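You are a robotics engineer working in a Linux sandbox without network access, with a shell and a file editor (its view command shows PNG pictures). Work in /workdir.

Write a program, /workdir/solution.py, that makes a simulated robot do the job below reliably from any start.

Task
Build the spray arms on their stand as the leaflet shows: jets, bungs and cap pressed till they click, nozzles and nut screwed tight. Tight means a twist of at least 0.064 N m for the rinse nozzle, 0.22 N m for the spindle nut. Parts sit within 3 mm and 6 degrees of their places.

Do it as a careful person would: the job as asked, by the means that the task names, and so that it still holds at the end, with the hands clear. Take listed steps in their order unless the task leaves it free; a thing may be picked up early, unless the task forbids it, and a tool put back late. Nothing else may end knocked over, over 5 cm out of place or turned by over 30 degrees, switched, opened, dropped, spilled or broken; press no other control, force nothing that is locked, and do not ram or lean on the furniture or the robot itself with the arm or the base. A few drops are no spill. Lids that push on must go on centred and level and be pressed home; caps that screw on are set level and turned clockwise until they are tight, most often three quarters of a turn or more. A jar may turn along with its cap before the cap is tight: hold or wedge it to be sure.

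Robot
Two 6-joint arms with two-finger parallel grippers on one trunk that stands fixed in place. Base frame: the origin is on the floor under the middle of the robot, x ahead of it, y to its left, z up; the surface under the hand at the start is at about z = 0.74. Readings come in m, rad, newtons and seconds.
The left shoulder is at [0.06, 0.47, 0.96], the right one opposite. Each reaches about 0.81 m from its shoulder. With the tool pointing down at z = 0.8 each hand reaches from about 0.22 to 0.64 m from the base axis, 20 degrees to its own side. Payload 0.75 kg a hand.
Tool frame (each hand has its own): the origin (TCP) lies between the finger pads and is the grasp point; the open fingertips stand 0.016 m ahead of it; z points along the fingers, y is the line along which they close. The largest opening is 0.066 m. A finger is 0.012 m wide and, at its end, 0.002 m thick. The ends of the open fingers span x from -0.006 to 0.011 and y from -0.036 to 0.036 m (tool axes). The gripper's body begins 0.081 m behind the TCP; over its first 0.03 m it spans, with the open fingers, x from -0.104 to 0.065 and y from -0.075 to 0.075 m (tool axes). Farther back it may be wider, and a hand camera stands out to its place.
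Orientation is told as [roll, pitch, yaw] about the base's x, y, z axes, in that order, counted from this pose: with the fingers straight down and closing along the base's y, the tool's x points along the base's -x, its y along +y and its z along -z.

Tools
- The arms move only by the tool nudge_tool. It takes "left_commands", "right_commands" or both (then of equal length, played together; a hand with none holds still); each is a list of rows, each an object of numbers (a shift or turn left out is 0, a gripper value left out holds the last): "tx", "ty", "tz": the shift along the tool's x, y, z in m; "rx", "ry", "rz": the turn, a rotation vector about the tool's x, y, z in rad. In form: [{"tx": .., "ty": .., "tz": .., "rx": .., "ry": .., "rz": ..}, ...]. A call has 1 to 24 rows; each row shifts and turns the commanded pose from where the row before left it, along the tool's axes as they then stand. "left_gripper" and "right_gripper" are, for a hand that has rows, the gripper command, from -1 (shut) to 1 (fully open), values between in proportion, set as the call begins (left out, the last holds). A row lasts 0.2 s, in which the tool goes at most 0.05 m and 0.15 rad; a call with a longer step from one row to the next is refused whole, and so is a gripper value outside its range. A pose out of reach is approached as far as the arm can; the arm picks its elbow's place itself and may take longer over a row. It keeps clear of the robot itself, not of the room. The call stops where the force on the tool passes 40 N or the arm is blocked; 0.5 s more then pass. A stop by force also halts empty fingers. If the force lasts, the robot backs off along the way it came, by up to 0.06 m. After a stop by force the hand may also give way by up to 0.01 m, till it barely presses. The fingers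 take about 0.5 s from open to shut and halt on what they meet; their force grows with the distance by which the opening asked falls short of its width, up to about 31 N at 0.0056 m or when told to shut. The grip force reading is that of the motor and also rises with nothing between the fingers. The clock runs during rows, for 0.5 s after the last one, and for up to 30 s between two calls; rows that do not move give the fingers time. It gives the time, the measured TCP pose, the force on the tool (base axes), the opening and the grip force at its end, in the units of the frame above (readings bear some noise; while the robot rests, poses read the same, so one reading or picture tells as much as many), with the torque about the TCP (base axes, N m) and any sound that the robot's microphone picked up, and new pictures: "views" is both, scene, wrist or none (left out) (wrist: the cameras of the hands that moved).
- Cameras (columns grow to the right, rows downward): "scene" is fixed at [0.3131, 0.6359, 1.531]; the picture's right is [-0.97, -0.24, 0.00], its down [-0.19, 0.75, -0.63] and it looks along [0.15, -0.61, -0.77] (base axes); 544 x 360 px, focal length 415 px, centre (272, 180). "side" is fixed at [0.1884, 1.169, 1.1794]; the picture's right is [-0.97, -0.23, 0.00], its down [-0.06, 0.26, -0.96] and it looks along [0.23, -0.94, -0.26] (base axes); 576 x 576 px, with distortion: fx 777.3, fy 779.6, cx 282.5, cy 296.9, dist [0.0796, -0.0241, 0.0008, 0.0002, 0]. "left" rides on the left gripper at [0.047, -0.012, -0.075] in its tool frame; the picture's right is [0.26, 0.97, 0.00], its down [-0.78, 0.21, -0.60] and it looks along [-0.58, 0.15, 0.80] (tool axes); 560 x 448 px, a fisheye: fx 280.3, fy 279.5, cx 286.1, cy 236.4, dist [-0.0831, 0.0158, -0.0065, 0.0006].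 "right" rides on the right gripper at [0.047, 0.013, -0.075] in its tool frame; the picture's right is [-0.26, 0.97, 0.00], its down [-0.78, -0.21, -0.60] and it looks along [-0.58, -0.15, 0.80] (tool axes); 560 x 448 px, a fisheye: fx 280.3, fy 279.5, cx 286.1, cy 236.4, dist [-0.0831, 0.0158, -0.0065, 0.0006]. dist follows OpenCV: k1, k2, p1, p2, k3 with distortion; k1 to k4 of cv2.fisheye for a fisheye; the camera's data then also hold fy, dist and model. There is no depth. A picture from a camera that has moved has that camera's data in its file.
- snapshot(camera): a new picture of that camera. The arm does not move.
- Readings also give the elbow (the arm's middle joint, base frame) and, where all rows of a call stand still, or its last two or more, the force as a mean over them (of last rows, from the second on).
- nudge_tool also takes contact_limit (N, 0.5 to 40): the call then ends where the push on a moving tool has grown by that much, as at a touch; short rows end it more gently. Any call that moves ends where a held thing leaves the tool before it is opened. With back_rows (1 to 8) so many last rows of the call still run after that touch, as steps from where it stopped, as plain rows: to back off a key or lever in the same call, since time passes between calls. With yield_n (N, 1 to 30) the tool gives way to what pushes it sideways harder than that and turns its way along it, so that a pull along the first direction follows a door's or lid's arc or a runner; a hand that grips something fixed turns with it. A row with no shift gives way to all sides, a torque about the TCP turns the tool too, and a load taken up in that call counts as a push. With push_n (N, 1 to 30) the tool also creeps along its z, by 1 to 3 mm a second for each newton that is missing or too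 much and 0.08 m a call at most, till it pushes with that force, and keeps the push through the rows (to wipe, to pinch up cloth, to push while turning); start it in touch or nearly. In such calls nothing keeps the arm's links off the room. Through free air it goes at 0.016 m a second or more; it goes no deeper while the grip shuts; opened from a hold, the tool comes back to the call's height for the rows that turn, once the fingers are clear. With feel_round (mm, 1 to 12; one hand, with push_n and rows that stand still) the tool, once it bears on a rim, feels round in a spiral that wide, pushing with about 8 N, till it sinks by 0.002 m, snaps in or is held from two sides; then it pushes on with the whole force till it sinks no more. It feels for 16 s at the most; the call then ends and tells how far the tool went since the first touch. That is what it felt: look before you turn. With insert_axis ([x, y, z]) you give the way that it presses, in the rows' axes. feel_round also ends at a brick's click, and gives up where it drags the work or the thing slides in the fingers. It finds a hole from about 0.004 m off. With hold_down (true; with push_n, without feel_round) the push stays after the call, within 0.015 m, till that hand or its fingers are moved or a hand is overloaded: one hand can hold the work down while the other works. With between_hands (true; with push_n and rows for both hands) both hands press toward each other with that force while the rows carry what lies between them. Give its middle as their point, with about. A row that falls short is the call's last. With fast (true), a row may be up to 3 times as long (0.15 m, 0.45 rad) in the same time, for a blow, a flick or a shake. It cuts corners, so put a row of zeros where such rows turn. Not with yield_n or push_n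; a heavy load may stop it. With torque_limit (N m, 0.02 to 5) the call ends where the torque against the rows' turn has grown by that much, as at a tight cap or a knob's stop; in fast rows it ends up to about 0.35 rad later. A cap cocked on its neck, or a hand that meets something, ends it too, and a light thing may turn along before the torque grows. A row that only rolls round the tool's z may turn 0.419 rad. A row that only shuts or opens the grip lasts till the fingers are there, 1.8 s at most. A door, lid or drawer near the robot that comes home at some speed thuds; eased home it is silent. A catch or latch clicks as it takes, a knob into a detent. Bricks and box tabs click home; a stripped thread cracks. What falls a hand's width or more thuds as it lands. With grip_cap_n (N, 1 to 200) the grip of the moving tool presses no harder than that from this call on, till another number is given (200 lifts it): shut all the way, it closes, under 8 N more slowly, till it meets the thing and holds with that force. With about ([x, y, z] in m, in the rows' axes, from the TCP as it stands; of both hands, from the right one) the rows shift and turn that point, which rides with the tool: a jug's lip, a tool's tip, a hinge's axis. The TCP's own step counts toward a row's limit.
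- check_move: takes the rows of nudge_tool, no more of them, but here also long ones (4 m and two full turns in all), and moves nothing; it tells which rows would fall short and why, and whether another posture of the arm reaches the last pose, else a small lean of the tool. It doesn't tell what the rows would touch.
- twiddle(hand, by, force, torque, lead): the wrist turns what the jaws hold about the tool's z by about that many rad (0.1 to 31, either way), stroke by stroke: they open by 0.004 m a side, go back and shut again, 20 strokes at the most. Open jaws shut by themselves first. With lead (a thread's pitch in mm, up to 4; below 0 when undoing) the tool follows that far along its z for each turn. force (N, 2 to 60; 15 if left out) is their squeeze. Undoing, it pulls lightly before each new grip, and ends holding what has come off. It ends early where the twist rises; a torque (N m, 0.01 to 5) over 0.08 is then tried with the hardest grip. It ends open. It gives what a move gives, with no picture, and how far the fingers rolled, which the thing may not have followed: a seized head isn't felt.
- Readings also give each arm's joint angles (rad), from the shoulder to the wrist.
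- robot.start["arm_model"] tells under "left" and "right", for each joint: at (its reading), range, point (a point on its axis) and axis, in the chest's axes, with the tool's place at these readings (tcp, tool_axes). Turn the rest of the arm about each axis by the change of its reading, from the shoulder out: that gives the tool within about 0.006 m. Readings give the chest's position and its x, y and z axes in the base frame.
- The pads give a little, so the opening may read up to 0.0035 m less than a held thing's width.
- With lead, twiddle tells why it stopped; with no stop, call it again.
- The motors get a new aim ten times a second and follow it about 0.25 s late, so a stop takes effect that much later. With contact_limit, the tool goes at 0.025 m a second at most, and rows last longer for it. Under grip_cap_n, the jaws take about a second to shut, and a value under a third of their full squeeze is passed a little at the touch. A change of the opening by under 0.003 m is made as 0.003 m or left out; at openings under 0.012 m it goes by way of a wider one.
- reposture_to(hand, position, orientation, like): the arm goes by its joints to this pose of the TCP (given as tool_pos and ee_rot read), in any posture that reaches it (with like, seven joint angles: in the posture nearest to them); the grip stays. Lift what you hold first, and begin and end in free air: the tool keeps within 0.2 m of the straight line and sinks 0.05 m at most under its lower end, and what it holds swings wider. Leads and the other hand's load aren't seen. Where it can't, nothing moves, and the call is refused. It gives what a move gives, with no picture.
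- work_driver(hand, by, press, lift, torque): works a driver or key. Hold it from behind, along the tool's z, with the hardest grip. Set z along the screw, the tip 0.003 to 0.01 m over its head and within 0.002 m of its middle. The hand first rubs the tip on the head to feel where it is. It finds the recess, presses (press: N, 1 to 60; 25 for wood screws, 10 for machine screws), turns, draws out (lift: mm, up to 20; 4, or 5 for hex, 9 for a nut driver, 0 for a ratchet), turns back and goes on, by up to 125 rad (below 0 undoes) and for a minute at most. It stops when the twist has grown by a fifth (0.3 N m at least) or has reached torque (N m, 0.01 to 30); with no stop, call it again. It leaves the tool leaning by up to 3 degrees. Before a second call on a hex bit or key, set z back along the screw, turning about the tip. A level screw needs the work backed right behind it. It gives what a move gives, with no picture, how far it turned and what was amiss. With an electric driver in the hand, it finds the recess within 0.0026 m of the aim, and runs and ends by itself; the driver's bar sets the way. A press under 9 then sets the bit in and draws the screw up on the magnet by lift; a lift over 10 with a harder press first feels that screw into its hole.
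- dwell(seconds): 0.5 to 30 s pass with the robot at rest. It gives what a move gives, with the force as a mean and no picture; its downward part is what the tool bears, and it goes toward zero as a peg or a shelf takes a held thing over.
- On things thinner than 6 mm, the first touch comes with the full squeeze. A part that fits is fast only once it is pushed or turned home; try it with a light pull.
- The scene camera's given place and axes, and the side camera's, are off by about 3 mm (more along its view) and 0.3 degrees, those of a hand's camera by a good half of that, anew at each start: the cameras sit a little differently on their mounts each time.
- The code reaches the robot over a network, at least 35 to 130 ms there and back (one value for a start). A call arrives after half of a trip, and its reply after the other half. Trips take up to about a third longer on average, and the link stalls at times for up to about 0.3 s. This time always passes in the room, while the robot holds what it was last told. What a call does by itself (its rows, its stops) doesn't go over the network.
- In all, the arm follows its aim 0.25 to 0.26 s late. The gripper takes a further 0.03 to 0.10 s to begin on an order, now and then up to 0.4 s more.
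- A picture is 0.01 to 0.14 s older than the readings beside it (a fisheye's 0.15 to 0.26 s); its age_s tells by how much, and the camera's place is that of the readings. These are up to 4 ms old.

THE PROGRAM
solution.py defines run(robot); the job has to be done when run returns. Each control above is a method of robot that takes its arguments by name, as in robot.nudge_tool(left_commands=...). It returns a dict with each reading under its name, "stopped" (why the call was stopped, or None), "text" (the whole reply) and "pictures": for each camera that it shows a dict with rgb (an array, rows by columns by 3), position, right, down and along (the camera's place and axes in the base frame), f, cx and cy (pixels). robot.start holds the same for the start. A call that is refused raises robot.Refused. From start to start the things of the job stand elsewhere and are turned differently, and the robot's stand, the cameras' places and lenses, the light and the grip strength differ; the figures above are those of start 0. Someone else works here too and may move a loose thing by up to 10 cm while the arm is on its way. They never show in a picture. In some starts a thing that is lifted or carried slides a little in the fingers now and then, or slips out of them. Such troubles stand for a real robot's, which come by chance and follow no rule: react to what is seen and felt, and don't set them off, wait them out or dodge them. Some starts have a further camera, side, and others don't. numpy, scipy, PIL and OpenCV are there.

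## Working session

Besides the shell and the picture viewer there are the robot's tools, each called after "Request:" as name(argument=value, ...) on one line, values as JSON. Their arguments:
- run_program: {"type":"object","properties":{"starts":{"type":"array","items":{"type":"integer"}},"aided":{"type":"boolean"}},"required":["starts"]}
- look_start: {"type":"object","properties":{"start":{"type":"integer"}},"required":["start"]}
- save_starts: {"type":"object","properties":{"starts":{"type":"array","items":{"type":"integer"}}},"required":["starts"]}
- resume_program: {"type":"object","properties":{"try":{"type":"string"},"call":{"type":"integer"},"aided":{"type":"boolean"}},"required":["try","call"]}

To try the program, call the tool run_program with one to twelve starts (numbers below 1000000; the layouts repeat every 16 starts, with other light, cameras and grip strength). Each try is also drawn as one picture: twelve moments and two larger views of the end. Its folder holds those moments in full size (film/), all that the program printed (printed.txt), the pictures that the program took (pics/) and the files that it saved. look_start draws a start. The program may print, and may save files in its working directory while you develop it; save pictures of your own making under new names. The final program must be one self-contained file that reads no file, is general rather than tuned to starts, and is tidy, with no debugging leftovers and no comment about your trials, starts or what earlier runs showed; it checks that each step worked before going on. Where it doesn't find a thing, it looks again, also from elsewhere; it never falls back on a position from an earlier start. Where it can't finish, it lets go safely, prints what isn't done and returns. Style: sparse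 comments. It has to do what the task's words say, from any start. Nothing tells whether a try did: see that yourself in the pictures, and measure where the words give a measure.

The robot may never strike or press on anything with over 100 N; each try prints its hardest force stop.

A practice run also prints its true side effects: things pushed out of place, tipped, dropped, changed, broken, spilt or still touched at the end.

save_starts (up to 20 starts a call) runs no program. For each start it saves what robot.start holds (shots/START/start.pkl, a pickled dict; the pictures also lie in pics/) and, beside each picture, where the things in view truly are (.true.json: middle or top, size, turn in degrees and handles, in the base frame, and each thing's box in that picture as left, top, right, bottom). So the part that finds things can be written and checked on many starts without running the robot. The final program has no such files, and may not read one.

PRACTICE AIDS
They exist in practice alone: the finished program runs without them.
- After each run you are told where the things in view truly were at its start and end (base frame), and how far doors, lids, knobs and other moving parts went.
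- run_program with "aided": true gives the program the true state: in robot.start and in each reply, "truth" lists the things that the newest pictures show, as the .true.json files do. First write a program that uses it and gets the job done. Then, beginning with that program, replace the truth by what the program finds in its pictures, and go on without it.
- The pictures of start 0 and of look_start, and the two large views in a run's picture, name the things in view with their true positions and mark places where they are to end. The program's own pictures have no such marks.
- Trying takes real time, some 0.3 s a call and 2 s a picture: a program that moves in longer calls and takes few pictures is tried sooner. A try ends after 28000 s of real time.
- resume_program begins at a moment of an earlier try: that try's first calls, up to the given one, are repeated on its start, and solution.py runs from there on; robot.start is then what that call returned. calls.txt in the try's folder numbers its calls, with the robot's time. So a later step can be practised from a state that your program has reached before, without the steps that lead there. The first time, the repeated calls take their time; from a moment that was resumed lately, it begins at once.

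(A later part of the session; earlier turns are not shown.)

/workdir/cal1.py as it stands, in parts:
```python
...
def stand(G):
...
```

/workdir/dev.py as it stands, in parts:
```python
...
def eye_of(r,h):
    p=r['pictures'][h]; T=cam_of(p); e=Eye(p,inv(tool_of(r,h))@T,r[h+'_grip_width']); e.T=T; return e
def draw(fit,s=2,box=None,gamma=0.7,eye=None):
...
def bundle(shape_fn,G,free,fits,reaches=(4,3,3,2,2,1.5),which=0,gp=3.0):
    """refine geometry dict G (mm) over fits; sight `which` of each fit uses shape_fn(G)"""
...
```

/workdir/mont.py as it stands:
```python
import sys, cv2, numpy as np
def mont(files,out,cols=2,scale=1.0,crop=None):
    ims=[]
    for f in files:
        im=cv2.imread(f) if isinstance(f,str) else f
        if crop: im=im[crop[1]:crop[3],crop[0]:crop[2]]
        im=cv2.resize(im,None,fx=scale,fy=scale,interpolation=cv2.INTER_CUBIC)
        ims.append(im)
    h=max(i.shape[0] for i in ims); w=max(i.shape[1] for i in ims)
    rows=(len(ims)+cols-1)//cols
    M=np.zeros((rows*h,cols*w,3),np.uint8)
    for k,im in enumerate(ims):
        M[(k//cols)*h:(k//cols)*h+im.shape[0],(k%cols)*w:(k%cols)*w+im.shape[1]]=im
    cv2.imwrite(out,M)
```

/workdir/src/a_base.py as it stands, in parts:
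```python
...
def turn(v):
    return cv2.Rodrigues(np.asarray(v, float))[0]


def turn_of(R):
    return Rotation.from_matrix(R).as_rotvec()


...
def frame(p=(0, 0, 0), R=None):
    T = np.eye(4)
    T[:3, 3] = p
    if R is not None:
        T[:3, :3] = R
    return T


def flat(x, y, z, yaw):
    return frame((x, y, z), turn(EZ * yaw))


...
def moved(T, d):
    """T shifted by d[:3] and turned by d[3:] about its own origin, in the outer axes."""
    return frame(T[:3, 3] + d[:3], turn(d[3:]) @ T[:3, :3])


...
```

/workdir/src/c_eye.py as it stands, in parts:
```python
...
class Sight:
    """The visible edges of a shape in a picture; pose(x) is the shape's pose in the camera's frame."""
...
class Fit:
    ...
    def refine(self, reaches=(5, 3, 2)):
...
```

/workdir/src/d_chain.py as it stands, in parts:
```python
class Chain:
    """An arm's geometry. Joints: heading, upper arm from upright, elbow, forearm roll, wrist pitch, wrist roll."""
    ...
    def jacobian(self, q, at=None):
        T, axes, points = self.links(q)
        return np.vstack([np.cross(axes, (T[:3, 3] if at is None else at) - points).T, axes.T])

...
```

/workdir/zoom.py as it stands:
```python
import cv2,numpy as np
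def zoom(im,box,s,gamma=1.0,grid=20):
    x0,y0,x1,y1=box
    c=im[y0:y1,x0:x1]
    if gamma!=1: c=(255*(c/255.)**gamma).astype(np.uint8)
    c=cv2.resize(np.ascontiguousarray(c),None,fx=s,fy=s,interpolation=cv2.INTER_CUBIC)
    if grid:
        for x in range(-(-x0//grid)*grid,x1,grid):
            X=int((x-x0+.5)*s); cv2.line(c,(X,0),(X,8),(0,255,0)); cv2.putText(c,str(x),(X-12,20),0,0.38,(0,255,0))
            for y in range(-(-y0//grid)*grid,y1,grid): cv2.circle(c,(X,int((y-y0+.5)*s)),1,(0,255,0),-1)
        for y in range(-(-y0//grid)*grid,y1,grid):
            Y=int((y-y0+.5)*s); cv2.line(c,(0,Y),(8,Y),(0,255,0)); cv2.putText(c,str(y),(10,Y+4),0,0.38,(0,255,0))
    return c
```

```bash
cd /workdir && cat > src/e_arm.py <<'E'
class Trouble(Exception):
    """A step did not work out."""


class Arm:
    """Moves a hand to true poses, allowing for the calibration and for the joints' friction."""

    BAND = np.array([3.0, 15.0, 8.0, 4.5, 5.0, 5.0]) * 1e-3
    STIFFNESS = np.array([80.0, 80.0, 75.0, 20.0, 30.0, 10.0])

    def __init__(self, robot, side):
        self.robot, self.side = robot, side
        self.chain = Chain(robot.start["arm_model"][side], np.array(robot.start["chest position"]))
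        self.offsets, self.trim = np.zeros(6), np.eye(4)
        self.q = np.zeros(6)
        self.take(robot.start)
        picture = robot.start["pictures"][side]
        self.mount = inv(self.reading) @ camera_pose(picture)
        self.aim, self.bias, self.lean = self.q.copy(), np.zeros(6), np.zeros(6)
        self.bias[1] = -0.007

    def take(self, reply):
        side, self.reply = self.side, reply
        self.reading = frame(reply[side + "_tool_pos"],
                             Rotation.from_euler("xyz", reply[side + "_ee_rot"]).as_matrix() @ DOWN)
        self.q = self.chain.joints(self.reading, self.q)
        self.opening = reply[side + "_grip_width"]

    def pose_at(self, q):
        return self.chain.pose(q + self.offsets) @ self.trim

    @property
    def pose(self):
        return self.pose_at(self.q)

    def joints(self, T, near=None):
        return self.chain.joints(T @ inv(self.trim), np.zeros(6) if near is None else near) - self.offsets

    def send(self, aims, opening=None, look=False, **more):
        """Plays the joint aims, one to a row."""
        if opening is not None:
            more[self.side + "_gripper"] = float(np.clip(opening / (33 * MM) - 1, -1, 1))
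        rows, last = [], self.chain.pose(self.aim)
        for q in aims:
            T = self.chain.pose(q)
            step = inv(last) @ T
            rows.append(dict(zip(("tx", "ty", "tz", "rx", "ry", "rz"),
                                 np.r_[step[:3, 3], turn_of(step[:3, :3])].tolist())))
            last = T
        self.sounds = ""
        for first in range(0, len(rows), 24):
            views = {"views": "wrist"} if look and first + 24 >= len(rows) else {}
            self.take(self.robot.nudge_tool(**{self.side + "_commands": rows[first:first + 24]}, **more, **views))
            if self.reply["stopped"]:
                self.aim, self.lean = self.q + self.bias, np.zeros(6)
                raise Trouble(f"the {self.side} arm was stopped: {self.reply['stopped']}")
        self.aim = aims[-1]

    def follow(self, path, load=0, rest=1, free=True, **more):
        """Goes through the joint positions. Each aim leads by the dead band on the side that the joint moves to."""
        aims, last, lean = [], self.q, np.clip((self.aim - self.q - self.bias) / self.BAND, -1, 1)
        begin = self.q
        for k, q in enumerate(path):
            lean = np.clip(lean + (q - last) / 0.0005, -1, 1)
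            if k == 0:
                aims.append(last + self.bias + 0.8 * lean * self.BAND)
            aims.append(q + self.bias + lean * self.BAND + load)
            last = q
        self.send(split(self.chain, self.aim, aims) + aims[-1:] * rest, **more)
        self.lean = lean
        if free:
            ran = (np.abs(lean) == 1) & ((self.q - begin) * lean > 0.002)
            self.bias += np.where(ran, 0.7 * np.clip(path[-1] - self.q, -0.02, 0.02), 0)

    def line(self, goal, speed=0.03):
        start = self.pose
        d, path, q = gap(goal, start), [], self.q
        for s in eased(max(norm(d[:3]), 0.25 * norm(d[3:])), speed):
            q = self.joints(moved(start, d * s), q)
            path.append(q)
        return path

    def arc(self, goal, speed=0.04):
        d = self.joints(goal) - self.q
        size = max(norm(goal[:3, 3] - self.pose[:3, 3]), 0.28 * np.abs(d[:5]).max(), 0.2 * abs(d[5]))
        return [self.q + d * s for s in eased(size, speed)]


def camera_pose(picture):
    U, _, V = np.linalg.svd(np.array([picture["right"], picture["down"], picture["along"]]).T)
    return frame(picture["position"], U @ V)


def eased(length, speed):
    """Shares of a way, one to a row, that slow down toward its end."""
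    left, step = [0.0], min(0.6 * MM, speed)
    while left[-1] + 1.3 * step < length:
        left.append(left[-1] + step)
        step = min(2.4 * step, speed, max(0.5 * (length - left[-1]), 4 * MM))
    return [1 - d / max(length, 1e-9) for d in left[::-1]]


def split(chain, start, aims):
    """The aims, with more of them put in where a step is too long for one row."""
    out = []
    for q in aims:
        d = gap(chain.pose(q), chain.pose(start))
        n = int(max(norm(d[:3]) / 0.045, norm(d[3:]) / 0.135, np.abs(q - start).max() / 0.2)) + 1
        out += [start + (q - start) * (k + 1) / n for k in range(n)]
        start = q
    return out


E
cat > build.py <<'E'
import glob,sys
parts=[open(f).read().rstrip('\n')+'\n' for f in sorted(glob.glob('/workdir/src/[a-y]*.py'))]
parts+=[open(f).read() for f in sys.argv[1:]]
open('/workdir/solution.py','w').write('\n\n'.join(parts))
E
mkdir -p exp && cat > exp/e1.py <<'E'
import pickle
def run(robot):
    log=[]
    def rec(a,tag,goal=None):
        log.append(dict(tag=tag,side=a.side,q=a.q.copy(),aim=a.aim.copy(),bias=a.bias.copy(),lean=a.lean.copy(),goal=goal,r={k:v for k,v in a.reply.items() if k not in('pictures','truth')}))
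    rng=np.random.default_rng(0)
    try:
        a=Arm(robot,'right')
        T0=frame((0.42,-0.25,0.88),turn(EZ*0.5)@DOWN)
        a.follow(a.arc(T0)); rec(a,'go',a.joints(T0))
        base=a.aim.copy()
        # staircase in all joints
        amp=np.array([1,3,2,1.5,1.5,1.5])*1e-3
        seq=list(range(0,12,2))+list(range(12,-12,-2))+list(range(-12,13,2))
        for k in seq:
            a.send([base+amp*k]*2); rec(a,'stair')
        for k in range(30):
            sz=[0.03,0.01,0.002][k%3]
            G=moved(T0 if k%3==0 else a.pose,np.r_[rng.uniform(-1,1,3)*sz,rng.uniform(-1,1,3)*sz*3])
            a.follow(a.line(G,0.01)); rec(a,'rand',a.joints(G))
        # press on the table in front
        S=[t for t in robot.start['truth'] if 'stand' in t['name']][0]['centre']
        P=frame((0.29,-0.10,0.85),turn(EZ*0.5)@DOWN)
        a.follow(a.arc(P),opening=0); P[2,3]=0.765; a.follow(a.line(P,0.01)); rec(a,'above')
        q0=a.joints(P)
        for dz in (5,10,15,20,30,45,60,80,100,60,30,10,0):
            Q=P.copy(); Q[2,3]-=min(dz,15)*MM
            f=max(dz-15,0)*0.24
            qq=a.joints(Q); a.send(split(a.chain,a.aim,[qq+a.bias+a.BAND*np.sign(qq-q0)+a.chain.jacobian(qq).T@np.r_[0,0,-f,0,0,0]/a.STIFFNESS])+[]); a.send([a.aim]*3); rec(a,'press%d'%dz)
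        print(a.reply['text'])
    finally:
        pickle.dump(log,open('log.pkl','wb'))
E
python3 build.py exp/e1.py; python3 -c "
from dev import *
for L,s in((.002,.01),(.02,.01),(.3,.04),(.02,.002),(0,.01)): print(np.diff([0]+eased(L,s))*L*1e3)"
```

```text
[1.4 0.6]
[3.252 4.    7.252 3.456 1.44  0.6  ]
[ 4.144  4.144  8.288 16.576 33.152 40.    40.    40.    40.    40.    19.907  8.294  3.456  1.44   0.6  ]
[1.96 2.   2.   2.   2.   2.   2.   2.   2.   1.44 0.6 ]
[0.]
```

Request:
run_program(starts=[0], aided=true)

```text
start 0: the program crashed; ended at 116 s after 77 calls; force stops 1, the hardest at 43 N; side effects: none; picture: runs/006_start0/film.png
truly, at the start (base frame, m): spindle stand middle [0.46, -0.044, 0.801], turned -90.0 degrees; wide wash arm middle [0.446, 0.291, 0.753], turned 0.0 degrees; narrow rinse arm middle [0.44, -0.387, 0.751], turned 0.0 degrees; bearing ring middle [0.44, -0.268, 0.755], turned 90.0 degrees; bearing ring middle [0.44, -0.322, 0.755], turned 90.0 degrees; spacer sleeve middle [0.366, -0.335, 0.754], turned 13.0 degrees; wash jet middle [0.333, 0.218, 0.751], turned -66.0 degrees; wash jet middle [0.371, 0.179, 0.756], turned 90.0 degrees; wash jet middle [0.4, 0.249, 0.751], turned -153.0 degrees; wash jet middle [0.421, 0.179, 0.756], turned 90.0 degrees; wash jet middle [0.45, 0.223, 0.751], turned -123.0 degrees; wash jet middle [0.471, 0.179, 0.756], turned 90.0 degrees; end bung middle [0.508, 0.24, 0.754], turned -103.0 degrees; end bung middle [0.524, 0.112, 0.75], turned 56.0 degrees; rinse nozzle middle [0.284, -0.188, 0.75], turned 81.0 degrees; rinse nozzle middle [0.385, -0.449, 0.749], turned -178.0 degrees
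truly, at the end (base frame, m): spindle stand middle [0.46, -0.044, 0.801], turned -90.0 degrees; wide wash arm middle [0.446, 0.291, 0.753], turned 0.0 degrees; narrow rinse arm middle [0.44, -0.387, 0.751], turned 0.0 degrees; bearing ring middle [0.44, -0.268, 0.755], turned 90.0 degrees; bearing ring middle [0.44, -0.322, 0.755], turned 90.0 degrees; spacer sleeve middle [0.366, -0.335, 0.754], turned 13.0 degrees; wash jet middle [0.333, 0.218, 0.751], turned -66.0 degrees; wash jet middle [0.371, 0.179, 0.756], turned 90.0 degrees; wash jet middle [0.4, 0.249, 0.751], turned -153.0 degrees; wash jet middle [0.421, 0.179, 0.756], turned 90.0 degrees; wash jet middle [0.45, 0.223, 0.751], turned -123.0 degrees; wash jet middle [0.471, 0.179, 0.756], turned 90.0 degrees; end bung middle [0.508, 0.24, 0.754], turned -103.0 degrees; end bung middle [0.524, 0.112, 0.75], turned 56.0 degrees; rinse nozzle middle [0.284, -0.188, 0.75], turned 81.0 degrees; rinse nozzle middle [0.385, -0.449, 0.749], turned -178.0 degrees
Traceback (most recent call last):
  File "solution.py", line 539, in run
    qq=a.joints(Q); a.send(split(a.chain,a.aim,[qq+a.bias+a.BAND*np.sign(qq-q0)+a.chain.jacobian(qq).T@np.r_[0,0,-f,0,0,0]/a.STIFFNESS])+[]); a.send([a.aim]*3); rec(a,'press%d'%dz)
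                    ~~~~~~^^^^^^^^^^^^^^^^^^^^^^^^^^^^^^^^^^^^^^^^^^^^^^^^^^^^^^^^^^^^^^^^^^^^^^^^^^^^^^^^^^^^^^^^^^^^^^^^^^^^^^^^^^^^^^^^^^
  File "solution.py", line 453, in send
    raise Trouble(f"the {self.side} arm was stopped: {self.reply['stopped']}")
<run_path>.Trouble: the right arm was stopped: stopped in row 1 (right hand): the force on the tool passed its limit at 43 N (the readings are from after the stop); the commanded pose is now the measured one
```

```bash
cd /workdir && cat > t3.py <<'E'
from dev import *
L=pickle.load(open(sys.argv[1]+'/log.pkl','rb'))
st=pickle.load(open('shots/0/start.pkl','rb')); C=Chain(st['arm_model']['right'],np.array([0,0,.96]))
np.set_printoptions(precision=1,suppress=True,linewidth=200,formatter={'float':lambda v:'%6.1f'%v})
q0=L[0]['q']
for l in L:
    r=l['r']; W=np.r_[r.get('right_mean force',r['right_contact_force']),r['right_ft_torque']]; tau=-C.jacobian(l['q']).T@W
    if l['tag']=='stair': print('st',(l['aim']-q0)*1e3,(l['q']-q0)*1e3,tau*10)
    elif l['tag'] in('rand','go'): print('ra',(l['q']-l['goal'])*1e3,l['lean'],gap(C.pose(l['q']),C.pose(l['goal']))[:3]*1e3,l['bias']*1e3)
    else: print(l['tag'],(l['aim']-l['q'])*1e3,tau,W[:3],np.array(r['right_tool_pos'])*1e3)
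E
python3 t3.py runs/006_start0
```

```text
ra [  -1.1    3.6   -4.2    8.2    6.3   -5.9] [  -1.0    1.0    1.0   -0.1   -1.0   -1.0] [  -0.6    0.8   -0.4] [   0.8   -9.5    3.0    0.0   -4.4    4.2]
st [  -1.9    4.4   12.2   -8.8  -11.3    0.9] [  -0.1    0.1    1.0    0.0   -1.1   -0.1] [  -1.3    3.7    1.2   -1.3   -1.3   -0.2]
st [   0.1   10.4   16.2   -5.8   -8.3    3.9] [  -0.4    2.3    8.5    0.3   -5.8   -0.5] [   2.4    7.8    5.6    0.7    0.5   -0.2]
st [   2.1   16.4   20.2   -2.8   -5.3    6.9] [   0.4   10.3   11.0    0.9   -4.3   -0.1] [   1.4    1.9   -0.5    0.8   -0.5    0.2]
st [   4.1   22.4   24.2    0.2   -2.3    9.9] [   2.3   14.8   17.9    1.9   -3.8    8.3] [   1.5    4.9    2.6    1.1    0.4    0.3]
st [   6.1   28.4   28.2    3.2    0.7   12.9] [   6.9   20.7   23.3    2.8   -3.1   10.5] [  -0.3    2.3    1.0    0.4    0.3    0.2]
st [   8.1   34.4   32.2    6.2    3.7   15.9] [   7.4   26.6   29.3   12.3    3.5   10.6] [   1.9    3.2    0.8    0.9    0.2    0.1]
st [  10.1   40.4   36.2    9.2    6.7   18.9] [  10.8   31.7   29.6   11.2    6.1   19.4] [  -2.0    6.0    2.4   -1.1   -0.4   -0.2]
st [   8.1   34.4   32.2    6.2    3.7   15.9] [  11.3   32.0   31.2   13.6    7.1   16.8] [   1.1   -0.6   -1.3    1.0   -1.2    0.3]
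st [   6.1   28.4   28.2    3.2    0.7   12.9] [   8.1   33.0   25.0   12.9    7.4   14.0] [   0.7   -1.4   -6.0    0.1   -2.8   -0.2]
st [   4.1   22.4   24.2    0.2   -2.3    9.9] [   3.8   31.6   25.9   11.9    6.0    3.2] [   1.7   -5.0   -2.7    0.4   -0.5   -0.1]
st [   2.1   16.4   20.2   -2.8   -5.3    6.9] [   2.6   31.6   24.7    5.5   -1.4    1.9] [   3.1   -4.4    1.6    0.9    2.2   -0.1]
st [   0.1   10.4   16.2   -5.8   -8.3    3.9] [   2.9   30.0   18.3   -0.8   -2.2    3.1] [  -4.5   -4.5   -0.2   -2.0    1.5    0.0]
st [  -1.9    4.4   12.2   -8.8  -11.3    0.9] [  -1.1   26.1   14.6   -0.3   -3.7   -1.0] [   2.4   -6.9   -3.4    0.9    0.2    0.0]
st [  -3.9   -1.6    8.2  -11.8  -14.3   -2.1] [  -4.1   18.3   13.0    1.0  -13.3   -2.7] [  -1.0   -5.1    0.4   -0.9    2.2   -0.3]
st [  -5.9   -7.6    4.2  -14.8  -17.3   -5.1] [  -3.8   14.9    3.5   -5.5  -12.1   -8.2] [  -1.2   -6.9   -2.9   -1.1    1.5   -0.4]
st [  -7.9  -13.6    0.2  -17.8  -20.3   -8.1] [  -5.2    7.3   -0.4  -11.7  -14.5   -9.7] [   0.7   -8.5   -0.5    0.6    2.4   -0.1]
st [  -9.9  -19.6   -3.8  -20.8  -23.3  -11.1] [  -6.1    3.3   -5.2  -16.6  -15.5  -12.2] [  -0.2   -7.9   -2.1   -0.2    1.8   -0.2]
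st [ -11.9  -25.6   -7.8  -23.8  -26.3  -14.1] [ -12.2   -6.2   -7.9  -14.6  -21.5  -20.2] [  -1.8  -10.0   -0.9   -0.6    2.4    0.1]
st [ -13.9  -31.6  -11.8  -26.8  -29.3  -17.1] [ -11.3   -9.8  -11.0  -21.5  -20.7  -20.0] [   1.9   -4.5    0.0    0.5    1.9    0.1]
st [ -11.9  -25.6   -7.8  -23.8  -26.3  -14.1] [ -11.8  -11.1   -9.6  -17.1  -24.8  -19.6] [  -1.4    0.4   10.6    0.2    6.7    0.2]
st [  -9.9  -19.6   -3.8  -20.8  -23.3  -11.1] [ -11.1  -12.5   -6.6  -17.3  -25.3  -14.8] [   1.9    1.0    8.1    1.3    6.1    0.2]
st [  -7.9  -13.6    0.2  -17.8  -20.3   -8.1] [ -11.2  -11.8   -2.8  -13.8  -24.0  -14.6] [  -3.9    2.5    8.1   -1.0    5.5    0.1]
st [  -5.9   -7.6    4.2  -14.8  -17.3   -5.1] [  -8.0  -10.9    0.7   -6.9  -21.5  -11.8] [  -1.0    1.5    0.3   -0.6    0.3    0.1]
st [  -3.9   -1.6    8.2  -11.8  -14.3   -2.1] [  -6.4  -11.1    6.0   -6.6  -18.7  -10.3] [  -1.0    4.8    4.1   -0.2    1.0    0.3]
st [  -1.9    4.4   12.2   -8.8  -11.3    0.9] [  -3.6   -3.3    6.3   -6.2  -13.8   -0.7] [  -0.4    4.3    2.5    0.2    0.4    0.0]
st [   0.1   10.4   16.2   -5.8   -8.3    3.9] [   1.3    2.2   12.5   -5.6  -13.4    3.9] [   0.9    7.3    5.5    0.9    0.8    0.3]
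st [   2.1   16.4   20.2   -2.8   -5.3    6.9] [   1.1    9.1   16.8    3.3   -9.0    1.4] [   0.9    3.4    0.5    0.3   -0.3   -0.2]
st [   4.1   22.4   24.2    0.2   -2.3    9.9] [   1.7   14.8   18.2    4.2   -4.2    6.6] [   0.9    6.6    4.2    0.3    1.0   -0.2]
st [   6.1   28.4   28.2    3.2    0.7   12.9] [   4.8   20.0   23.0    5.2   -0.2    9.3] [   0.1    5.2    0.4    0.4   -1.0   -0.0]
st [   8.1   34.4   32.2    6.2    3.7   15.9] [   6.8   25.6   25.7   11.9    3.2   10.2] [   0.8   -0.4   -2.6   -0.0   -0.9   -0.3]
st [  10.1   40.4   36.2    9.2    6.7   18.9] [   9.1   31.2   30.0   12.7    5.3   10.1] [  -0.6    4.2    3.6    0.1    1.1    0.3]
ra [   0.9   -5.5    4.9    7.4   -8.0    2.2] [  -1.0    1.0   -1.0   -1.0    1.0   -1.0] [  -0.5    1.7    0.9] [   0.1   -5.7   -0.5   -5.1    1.2    2.6]
ra [   3.4    2.5   -4.0    1.2    2.2    3.8] [  -1.0    1.0   -1.0    1.0    1.0    1.0] [  -0.2    1.8   -0.1] [  -2.3   -7.5    2.3   -6.0   -0.3   -0.1]
ra [  -0.9   -0.7    4.1    0.3   -2.1   -8.6] [  -1.0    1.0   -1.0   -1.0    1.0   -1.0] [  -0.6   -0.7   -0.7] [  -1.7   -7.0   -0.5   -6.0    1.2    5.9]
ra [  -1.4   -2.1    0.4   -3.3    1.1    5.3] [   1.0   -1.0    1.0   -1.0   -1.0    1.0] [   0.5   -1.1    0.8] [  -0.7   -5.5   -0.8   -3.7    0.4    2.2]
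ra [  -0.5   -0.3   -4.8    2.8    4.9   -0.2] [  -1.0   -1.0   -1.0    1.0    1.0   -1.0] [   0.5    0.6    1.4] [  -0.3   -5.3    2.6   -5.6   -3.0    2.3]
ra [  -1.5    1.5    3.0    4.7  -10.5   -7.8] [  -1.0    1.0    0.6    1.0   -1.0   -1.0] [   0.6    0.6   -1.4] [   0.8   -6.3    2.6   -8.9    4.3    7.8]
ra [   1.2   -3.1    0.1   -7.0    8.6    3.2] [   1.0   -1.0   -1.0   -1.0    1.0    1.0] [  -0.9   -1.6    1.4] [  -0.1   -4.1    2.5   -4.0   -1.7    5.5]
ra [  -1.2    1.1    2.0    6.8    2.4    0.7] [  -1.0   -1.0    1.0    1.0   -1.0   -1.0] [  -1.4   -0.1   -1.0] [   0.8   -4.9    1.1   -8.8   -3.4    5.0]
ra [  -1.6   -1.1   -2.1    2.2   -2.5   -0.7] [   1.0   -1.0   -1.0    0.7    1.0    1.0] [   1.2    0.5    1.1] [   1.9   -4.9    2.6   -8.8   -1.6    5.5]
ra [   4.6   -3.3    3.4   -0.6    0.9    4.5] [  -1.0   -1.0    1.0    1.0   -1.0   -1.0] [  -1.9    1.0    0.4] [  -1.4   -2.6    0.1   -8.4   -2.2    2.3]
ra [  -1.0   -3.7    3.6    6.9   -3.2   -4.0] [  -1.0   -1.0    1.0    1.0   -1.0   -1.0] [  -0.6    0.4    0.6] [  -0.6   -0.1   -2.3  -13.2    0.0    5.2]
ra [   1.6    6.1   -4.5  -13.2    0.7    9.3] [   1.0    1.0   -1.0   -1.0    1.0    1.0] [   1.5   -0.8   -1.3] [  -1.8   -4.3    0.8   -4.0   -0.5   -1.3]
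ra [   0.7    0.3    3.3   -1.9   -1.0   -2.4] [   1.0    1.0   -1.0   -1.0    1.0   -1.0] [  -0.7   -0.6   -1.0] [  -2.3   -4.5   -1.5   -2.6    0.3    0.4]
ra [  -1.8    4.0   -4.8   -1.2    4.3   -5.2] [  -1.0    1.0   -1.0   -0.8    1.0   -1.0] [   0.9   -0.6   -0.5] [  -1.0   -7.3    1.9   -2.6   -2.7    4.0]
ra [   0.7   -2.1    4.7    2.8   -5.8    0.4] [   1.0   -1.0    1.0    1.0   -1.0   -1.0] [  -0.7    0.6   -0.3] [  -1.5   -5.8   -1.4   -4.6    1.3    4.0]
ra [  -1.0    5.2   -8.8    0.1    3.3   -0.4] [  -1.0    1.0   -1.0    1.0   -1.0   -1.0] [   1.8    0.5   -0.1] [  -0.8   -9.4    4.7   -4.6   -1.0    4.2]
ra [  -2.1   -0.8    3.3    3.8    0.2   -0.2] [   1.0   -1.0    1.0    1.0   -1.0    1.0] [  -0.7   -0.8   -0.4] [   0.7   -8.9    2.4   -7.3   -1.1    4.4]
ra [   2.0   -3.1    4.5    0.0   -0.7    1.1] [   1.0    1.0   -1.0    0.4    1.0   -1.0] [  -1.4    0.2    0.2] [  -0.7   -6.7   -0.7   -7.3   -1.1    3.6]
ra [  -1.5   -1.5   -1.9   -1.6    1.1    2.8] [   1.0   -1.0    1.0   -1.0    1.0    1.0] [   1.0   -0.4    1.1] [   0.4   -5.6    0.6   -6.2   -1.9    1.7]
ra [   2.0   -1.2    0.2   -3.8   -2.8    4.1] [  -1.0    1.0   -1.0   -1.0    1.0    1.0] [   0.4    0.4    0.4] [   0.4   -4.8    0.5   -3.5    0.1   -1.2]
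ra [  -0.4   -4.5    2.7    0.6    3.4   -4.0] [   0.4   -1.0    1.0   -1.0    1.0    1.0] [  -1.0   -0.8    1.2] [   0.4   -1.7   -1.4   -3.5   -2.3   -1.2]
ra [   1.2    5.4   -4.0    5.4   -3.5   -4.9] [  -1.0    1.0   -1.0    1.0   -1.0   -1.0] [   0.6    2.0   -1.4] [  -0.5   -5.4   -1.4   -7.3    0.1    2.3]
ra [  -0.8    3.2   -5.3    2.6    2.0    2.7] [  -1.0    1.0   -1.0    1.0    1.0   -1.0] [   0.9    0.6   -0.1] [   0.1   -7.7    2.3   -9.1   -1.3    0.3]
ra [   2.0    2.8   -3.7   -0.3    1.7   -4.0] [  -1.0    1.0   -1.0    1.0    1.0   -1.0] [   0.2    1.0   -0.3] [  -1.3   -9.6    4.9   -8.9   -2.5    3.1]
ra [  -0.1   -4.5    1.1   -0.8    3.8    3.0] [   1.0   -1.0    1.0    1.0   -1.0    1.0] [  -0.5   -0.5    1.6] [  -1.2   -6.5    4.1   -8.3   -5.1    1.0]
ra [  -1.7   -1.0    3.6    3.6    0.0   -6.8] [   1.0   -1.0    1.0    1.0   -1.0   -1.0] [  -0.9   -0.8   -0.5] [  -0.0   -5.7    1.6  -10.8   -5.1    5.8]
ra [  -4.7   -2.6   -3.3   -0.7   -0.6   -4.8] [  -1.0   -1.0   -1.0   -1.0    1.0    1.0] [   2.5   -0.8    1.9] [   3.2   -3.9    3.9  -10.3   -4.7    5.8]
ra [   1.7    4.1    4.7   -3.7   -6.5   -1.6] [   1.0    1.0   -1.0   -1.0    1.0    1.0] [  -0.4   -0.2   -3.0] [   2.0   -3.9    0.6   -7.8   -0.2    6.9]
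ra [   0.4    5.6   -5.3    1.9   -2.4   -4.0] [  -1.0    1.0   -1.0    1.0   -1.0   -1.0] [   1.2    1.5   -1.0] [   1.7   -7.8    4.3   -9.1    1.5    9.7]
ra [   1.3   -2.0    4.9   -2.7   -0.1    5.2] [  -1.0    1.0   -1.0    1.0    1.0   -1.0] [  -1.2   -0.7   -0.5] [   1.7   -6.4    0.9   -7.2    1.5    6.1]
above [  -0.2    8.0    7.1    4.5   -7.0   -1.1] [  -0.5    0.7    0.6   -0.1    0.1    0.0] [  -0.4    1.3    1.5] [ 290.4 -101.0  765.4]
press5 [   4.5    8.0    5.0   -1.7   -7.1    7.4] [   0.1    0.6    0.3    0.1   -0.0   -0.0] [   0.3    0.1    1.4] [ 290.1 -101.3  759.7]
press10 [   2.4    5.9    0.0   -0.0   -9.7    2.1] [   0.0   -0.1   -0.9   -0.0   -0.6   -0.0] [  -1.3   -2.2    1.3] [ 291.4  -97.9  756.1]
press15 [   1.9   16.6   -0.3    1.4  -18.4    0.7] [   0.1    3.9   -1.8   -0.0   -2.4   -0.0] [  -6.1  -10.1   14.4] [ 291.6  -97.6  755.7]
press20 [   2.6   22.2    4.9   -0.0  -21.1    2.3] [   0.0    6.2   -0.5    0.0   -2.3   -0.0] [  -5.8   -9.5   19.5] [ 291.7  -97.6  755.7]
press30 [  -0.1   35.9    9.9    7.8  -18.5   -5.9] [  -0.0   10.2    2.2   -0.1   -1.9   -0.0] [  -4.6   -7.1   27.7] [ 291.6  -97.6  755.6]
press45 [   0.4   54.7   21.1    7.7  -18.9   -5.4] [   0.1   14.7    4.4    0.0   -1.8    0.0] [  -4.4   -7.3   37.8] [ 291.9  -97.5  755.5]
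```

```bash
cd /workdir && cat > t4.py <<'E'
from dev import *
import matplotlib
E
python3 t4.py 2>&1 | tail -1; cat plot.py; cat > t4.py <<'E'
from dev import *
L=pickle.load(open('runs/006_start0/log.pkl','rb'))
np.set_printoptions(precision=1,suppress=True,linewidth=200,formatter={'float':lambda v:'%6.1f'%v})
J=lambda l:np.array(l['r']['right_joint angles'])[[0,1,3,4,5,6]]
for l in L[:20]:
    print((l['aim']-L[1]['aim'])*1e3,(J(l)-J(L[0]))*1e3,(l['q']-L[0]['q'])*1e3,l['r']['right_tool_pos'])
print(L[3]['r']['text'])
E
python3 t4.py
```

```text
ModuleNotFoundError: No module named 'matplotlib'
import numpy as np, cv2
COL=[(200,0,0),(0,0,220),(0,150,0),(200,0,200),(0,160,200),(150,150,0),(0,0,0)]
def panel(series,title='',w=620,h=260,lines=True):
    im=np.full((h,w,3),255,np.uint8)
    X=np.concatenate([np.asarray(s[0],float) for s in series]);Y=np.concatenate([np.asarray(s[1],float) for s in series])
    x0,x1,y0,y1=X.min(),X.max()+1e-9,Y.min(),Y.max()+1e-9
    f=lambda x,y:(int(55+(x-x0)/(x1-x0)*(w-65)),int(h-22-(y-y0)/(y1-y0)*(h-40)))
    for v in np.linspace(y0,y1,5):
        cv2.line(im,f(x0,v),f(x1,v),(225,225,225)); cv2.putText(im,'%.3g'%v,(0,f(x0,v)[1]),0,0.4,(0,0,0))
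    for v in np.linspace(x0,x1,5): cv2.putText(im,'%.3g'%v,(f(v,y0)[0]-20,h-4),0,0.4,(0,0,0))
    if y0<0<y1: cv2.line(im,f(x0,0),f(x1,0),(150,150,150))
    for k,(x,y) in enumerate(series):
        P=[f(a,b) for a,b in zip(x,y)]
        for p in P: cv2.circle(im,p,2,COL[k%7],-1)
        if lines: cv2.polylines(im,[np.array(P)],False,COL[k%7],1,cv2.LINE_AA)
    cv2.putText(im,title,(60,12),0,0.45,(0,0,0))
    return im
[   0.0    0.0    0.0    0.0    0.0    0.0] [   0.0    0.0    0.0    0.0    0.0    0.0] [   0.0    0.0    0.0    0.0    0.0    0.0] [0.4194, -0.2492, 0.8796]
[   0.0    0.0    0.0    0.0    0.0    0.0] [   0.0    0.0    0.0    0.0    0.0    0.0] [  -0.1    0.1    1.0    0.0   -1.1   -0.1] [0.4193, -0.2493, 0.8793]
[   2.0    6.0    4.0    3.0    3.0    3.0] [   0.0    4.0    7.0    0.0   -3.0    0.0] [  -0.4    2.3    8.5    0.3   -5.8   -0.5] [0.4178, -0.2503, 0.8764]
[   4.0   12.0    8.0    6.0    6.0    6.0] [   2.0   12.0    8.0    0.0   -2.0    0.0] [   0.4   10.3   11.0    0.9   -4.3   -0.1] [0.416, -0.2509, 0.8724]
[   6.0   18.0   12.0    9.0    9.0    9.0] [   4.0   16.0   17.0    1.0   -2.0    9.0] [   2.3   14.8   17.9    1.9   -3.8    8.3] [0.413, -0.2516, 0.8688]
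[   8.0   24.0   16.0   12.0   12.0   12.0] [   9.0   21.0   21.0    1.0   -2.0   12.0] [   6.9   20.7   23.3    2.8   -3.1   10.5] [0.4097, -0.2512, 0.865]
[  10.0   30.0   20.0   15.0   15.0   15.0] [   9.0   28.0   28.0   10.0    5.0   10.0] [   7.4   26.6   29.3   12.3    3.5   10.6] [0.4053, -0.2517, 0.8612]
[  12.0   36.0   24.0   18.0   18.0   18.0] [  13.0   31.0   29.0   10.0    5.0   19.0] [  10.8   31.7   29.6   11.2    6.1   19.4] [0.4037, -0.2513, 0.8591]
[  10.0   30.0   20.0   15.0   15.0   15.0] [  13.0   33.0   29.0   12.0    9.0   17.0] [  11.3   32.0   31.2   13.6    7.1   16.8] [0.4027, -0.2512, 0.8586]
[   8.0   24.0   16.0   12.0   12.0   12.0] [   9.0   33.0   24.0   12.0    7.0   14.0] [   8.1   33.0   25.0   12.9    7.4   14.0] [0.4052, -0.2513, 0.8597]
[   6.0   18.0   12.0    9.0    9.0    9.0] [   6.0   33.0   24.0   12.0    7.0    2.0] [   3.8   31.6   25.9   11.9    6.0    3.2] [0.4063, -0.2529, 0.86]
[   4.0   12.0    8.0    6.0    6.0    6.0] [   4.0   33.0   24.0    5.0   -2.0    2.0] [   2.6   31.6   24.7    5.5   -1.4    1.9] [0.4088, -0.2533, 0.8602]
[   2.0    6.0    4.0    3.0    3.0    3.0] [   4.0   30.0   17.0   -2.0   -2.0    2.0] [   2.9   30.0   18.3   -0.8   -2.2    3.1] [0.4115, -0.2528, 0.8624]
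[   0.0    0.0    0.0    0.0    0.0    0.0] [   0.0   26.0   12.0    0.0   -2.0   -2.0] [  -1.1   26.1   14.6   -0.3   -3.7   -1.0] [0.414, -0.2531, 0.8649]
[  -2.0   -6.0   -4.0   -3.0   -3.0   -3.0] [  -1.0   19.0   10.0    0.0  -10.0   -4.0] [  -4.1   18.3   13.0    1.0  -13.3   -2.7] [0.4173, -0.2523, 0.8685]
[  -4.0  -12.0   -8.0   -6.0   -6.0   -6.0] [  -1.0   16.0    3.0   -6.0  -10.0   -9.0] [  -3.8   14.9    3.5   -5.5  -12.1   -8.2] [0.4207, -0.2514, 0.8724]
[  -6.0  -18.0  -12.0   -9.0   -9.0   -9.0] [  -3.0    9.0   -2.0  -12.0  -14.0   -9.0] [  -5.2    7.3   -0.4  -11.7  -14.5   -9.7] [0.4237, -0.2516, 0.8766]
[  -8.0  -24.0  -16.0  -12.0  -12.0  -12.0] [  -5.0    4.0   -6.0  -16.0  -14.0  -12.0] [  -6.1    3.3   -5.2  -16.6  -15.5  -12.2] [0.4262, -0.2515, 0.8796]
[ -10.0  -30.0  -20.0  -15.0  -15.0  -15.0] [ -10.0   -5.0   -9.0  -16.0  -19.0  -21.0] [ -12.2   -6.2   -7.9  -14.6  -21.5  -20.2] [0.4298, -0.252, 0.8844]
[ -12.0  -36.0  -24.0  -18.0  -18.0  -18.0] [ -10.0  -10.0  -11.0  -21.0  -21.0  -21.0] [ -11.3   -9.8  -11.0  -21.5  -20.7  -20.0] [0.4312, -0.2521, 0.8868]
time: 6.7
left_tool_pos: [0.2606, 0.1258, 1.0773]
left_ee_rot: [0.014, 0.007, -0.002]
left_contact_force: [1.1, -0.4, 0.8]
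left_ft_torque: [-0.02, -0.01, -0.01]
left_grip_width: 0.0661
left_grip_force: 0.0
left_joint angles: [1.044, 0.148, 0.0, 1.326, -0.002, 1.682, 1.04]
left_elbow: [0.1121, 0.3811, 1.2479]
right_tool_pos: [0.416, -0.2509, 0.8724]
right_ee_rot: [0.007, 0.023, 0.501]
right_contact_force: [-0.4, -0.7, 0.4]
right_ft_torque: [0.04, -0.08, 0.02]
right_grip_width: 0.0661
right_grip_force: 0.0
right_joint angles: [0.548, 0.361, 0.0, 1.724, 0.009, 1.08, 0.042]
right_elbow: [0.1981, -0.3861, 1.22]
right joints allow a turn about the tool's z of: [2.967, -2.967]
chest position: [0.0001, -0.0001, 0.9602]
chest axes: [[1.0, 0.0, 0.0], [0.0, 1.0, 0.0], [0.0, 0.0, 1.0]]
```

```bash
cd /workdir
cat > cal5.py <<'E'
from cal1 import *
G.update(lowx=89.3,highx=89.3,ph=110,pb=110)
fits=[]
old=pickle.load(open('poses.pkl','rb'));i=0
for s0 in (0,2,9):
    st,L=pickle.load(open(f'runs/005_start{s0}/log.pkl','rb'))
    t=[t for t in st['truth'] if 'stand' in t['name']][0]; TS=flat(*t['centre'][:2],TABLE,t['yaw']*DEG)
    sh=stand(G)
    for h in ('right','left'):
      for l in [l for l in L if l['r'].get('pictures') and l['hand']==h][:26]:
        if i%2==0:
            e=eye_of(l['r'],h)
            f=Fit([Sight(e,sh,lambda x,e=e,TS=TS:inv(moved(e.T,x))@TS)],[.02]*3+[.1]*3); f.x=old[i][1].copy(); f.refine((6,4,3,2)); fits.append(f)
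        i+=1
    del L
G=bundle(stand,G,[k for k in G if k not in('ph','pz')],fits,(4,3,3,2,2,2,1.5,1.5))
mont([draw(fits[i],900) for i in (3,30)],'v/a.png',2)
E
python3 cal5.py
```

```text
median |r| 0.26652117461916985 inl 0.882848320389258
{'ph': 110.0, 'pb': 109.83, 'pz': 6.0, 'lowx': 89.24, 'lowt': 5.85, 'loww': 21.25, 'lowo': 21.7, 'lowz': 29.92, 'lowe': 39.66, 'lowi': 17.41, 'highx': 89.28, 'hight': 5.79, 'highw': 15.4, 'higho': 15.88, 'highz': 67.95, 'highe': 77.78, 'highi': 11.14, 'br': 21.57, 'bz': 18.47, 'btr': 19.2, 'btz': 22.51, 'sr': 5.84, 'sz': 91.28, 'tr': 4.89, 'ttr': 3.89, 'tz': 120.66, 'z0': 0.55}
sd {'pb': 3.0, 'lowx': 0.03, 'lowt': 0.02, 'loww': 0.04, 'lowo': 0.05, 'lowz': 0.07, 'lowe': 0.1, 'lowi': 0.07, 'highx': 0.03, 'hight': 0.02, 'highw': 0.03, 'higho': 0.05, 'highz': 0.06, 'highe': 0.1, 'highi': 0.05, 'br': 0.05, 'bz': 0.14, 'btr': 0.03, 'btz': 0.07, 'sr': 0.04, 'sz': 0.18, 'tr': 0.06, 'ttr': 0.06, 'tz': 0.09, 'z0': 3.0}
```

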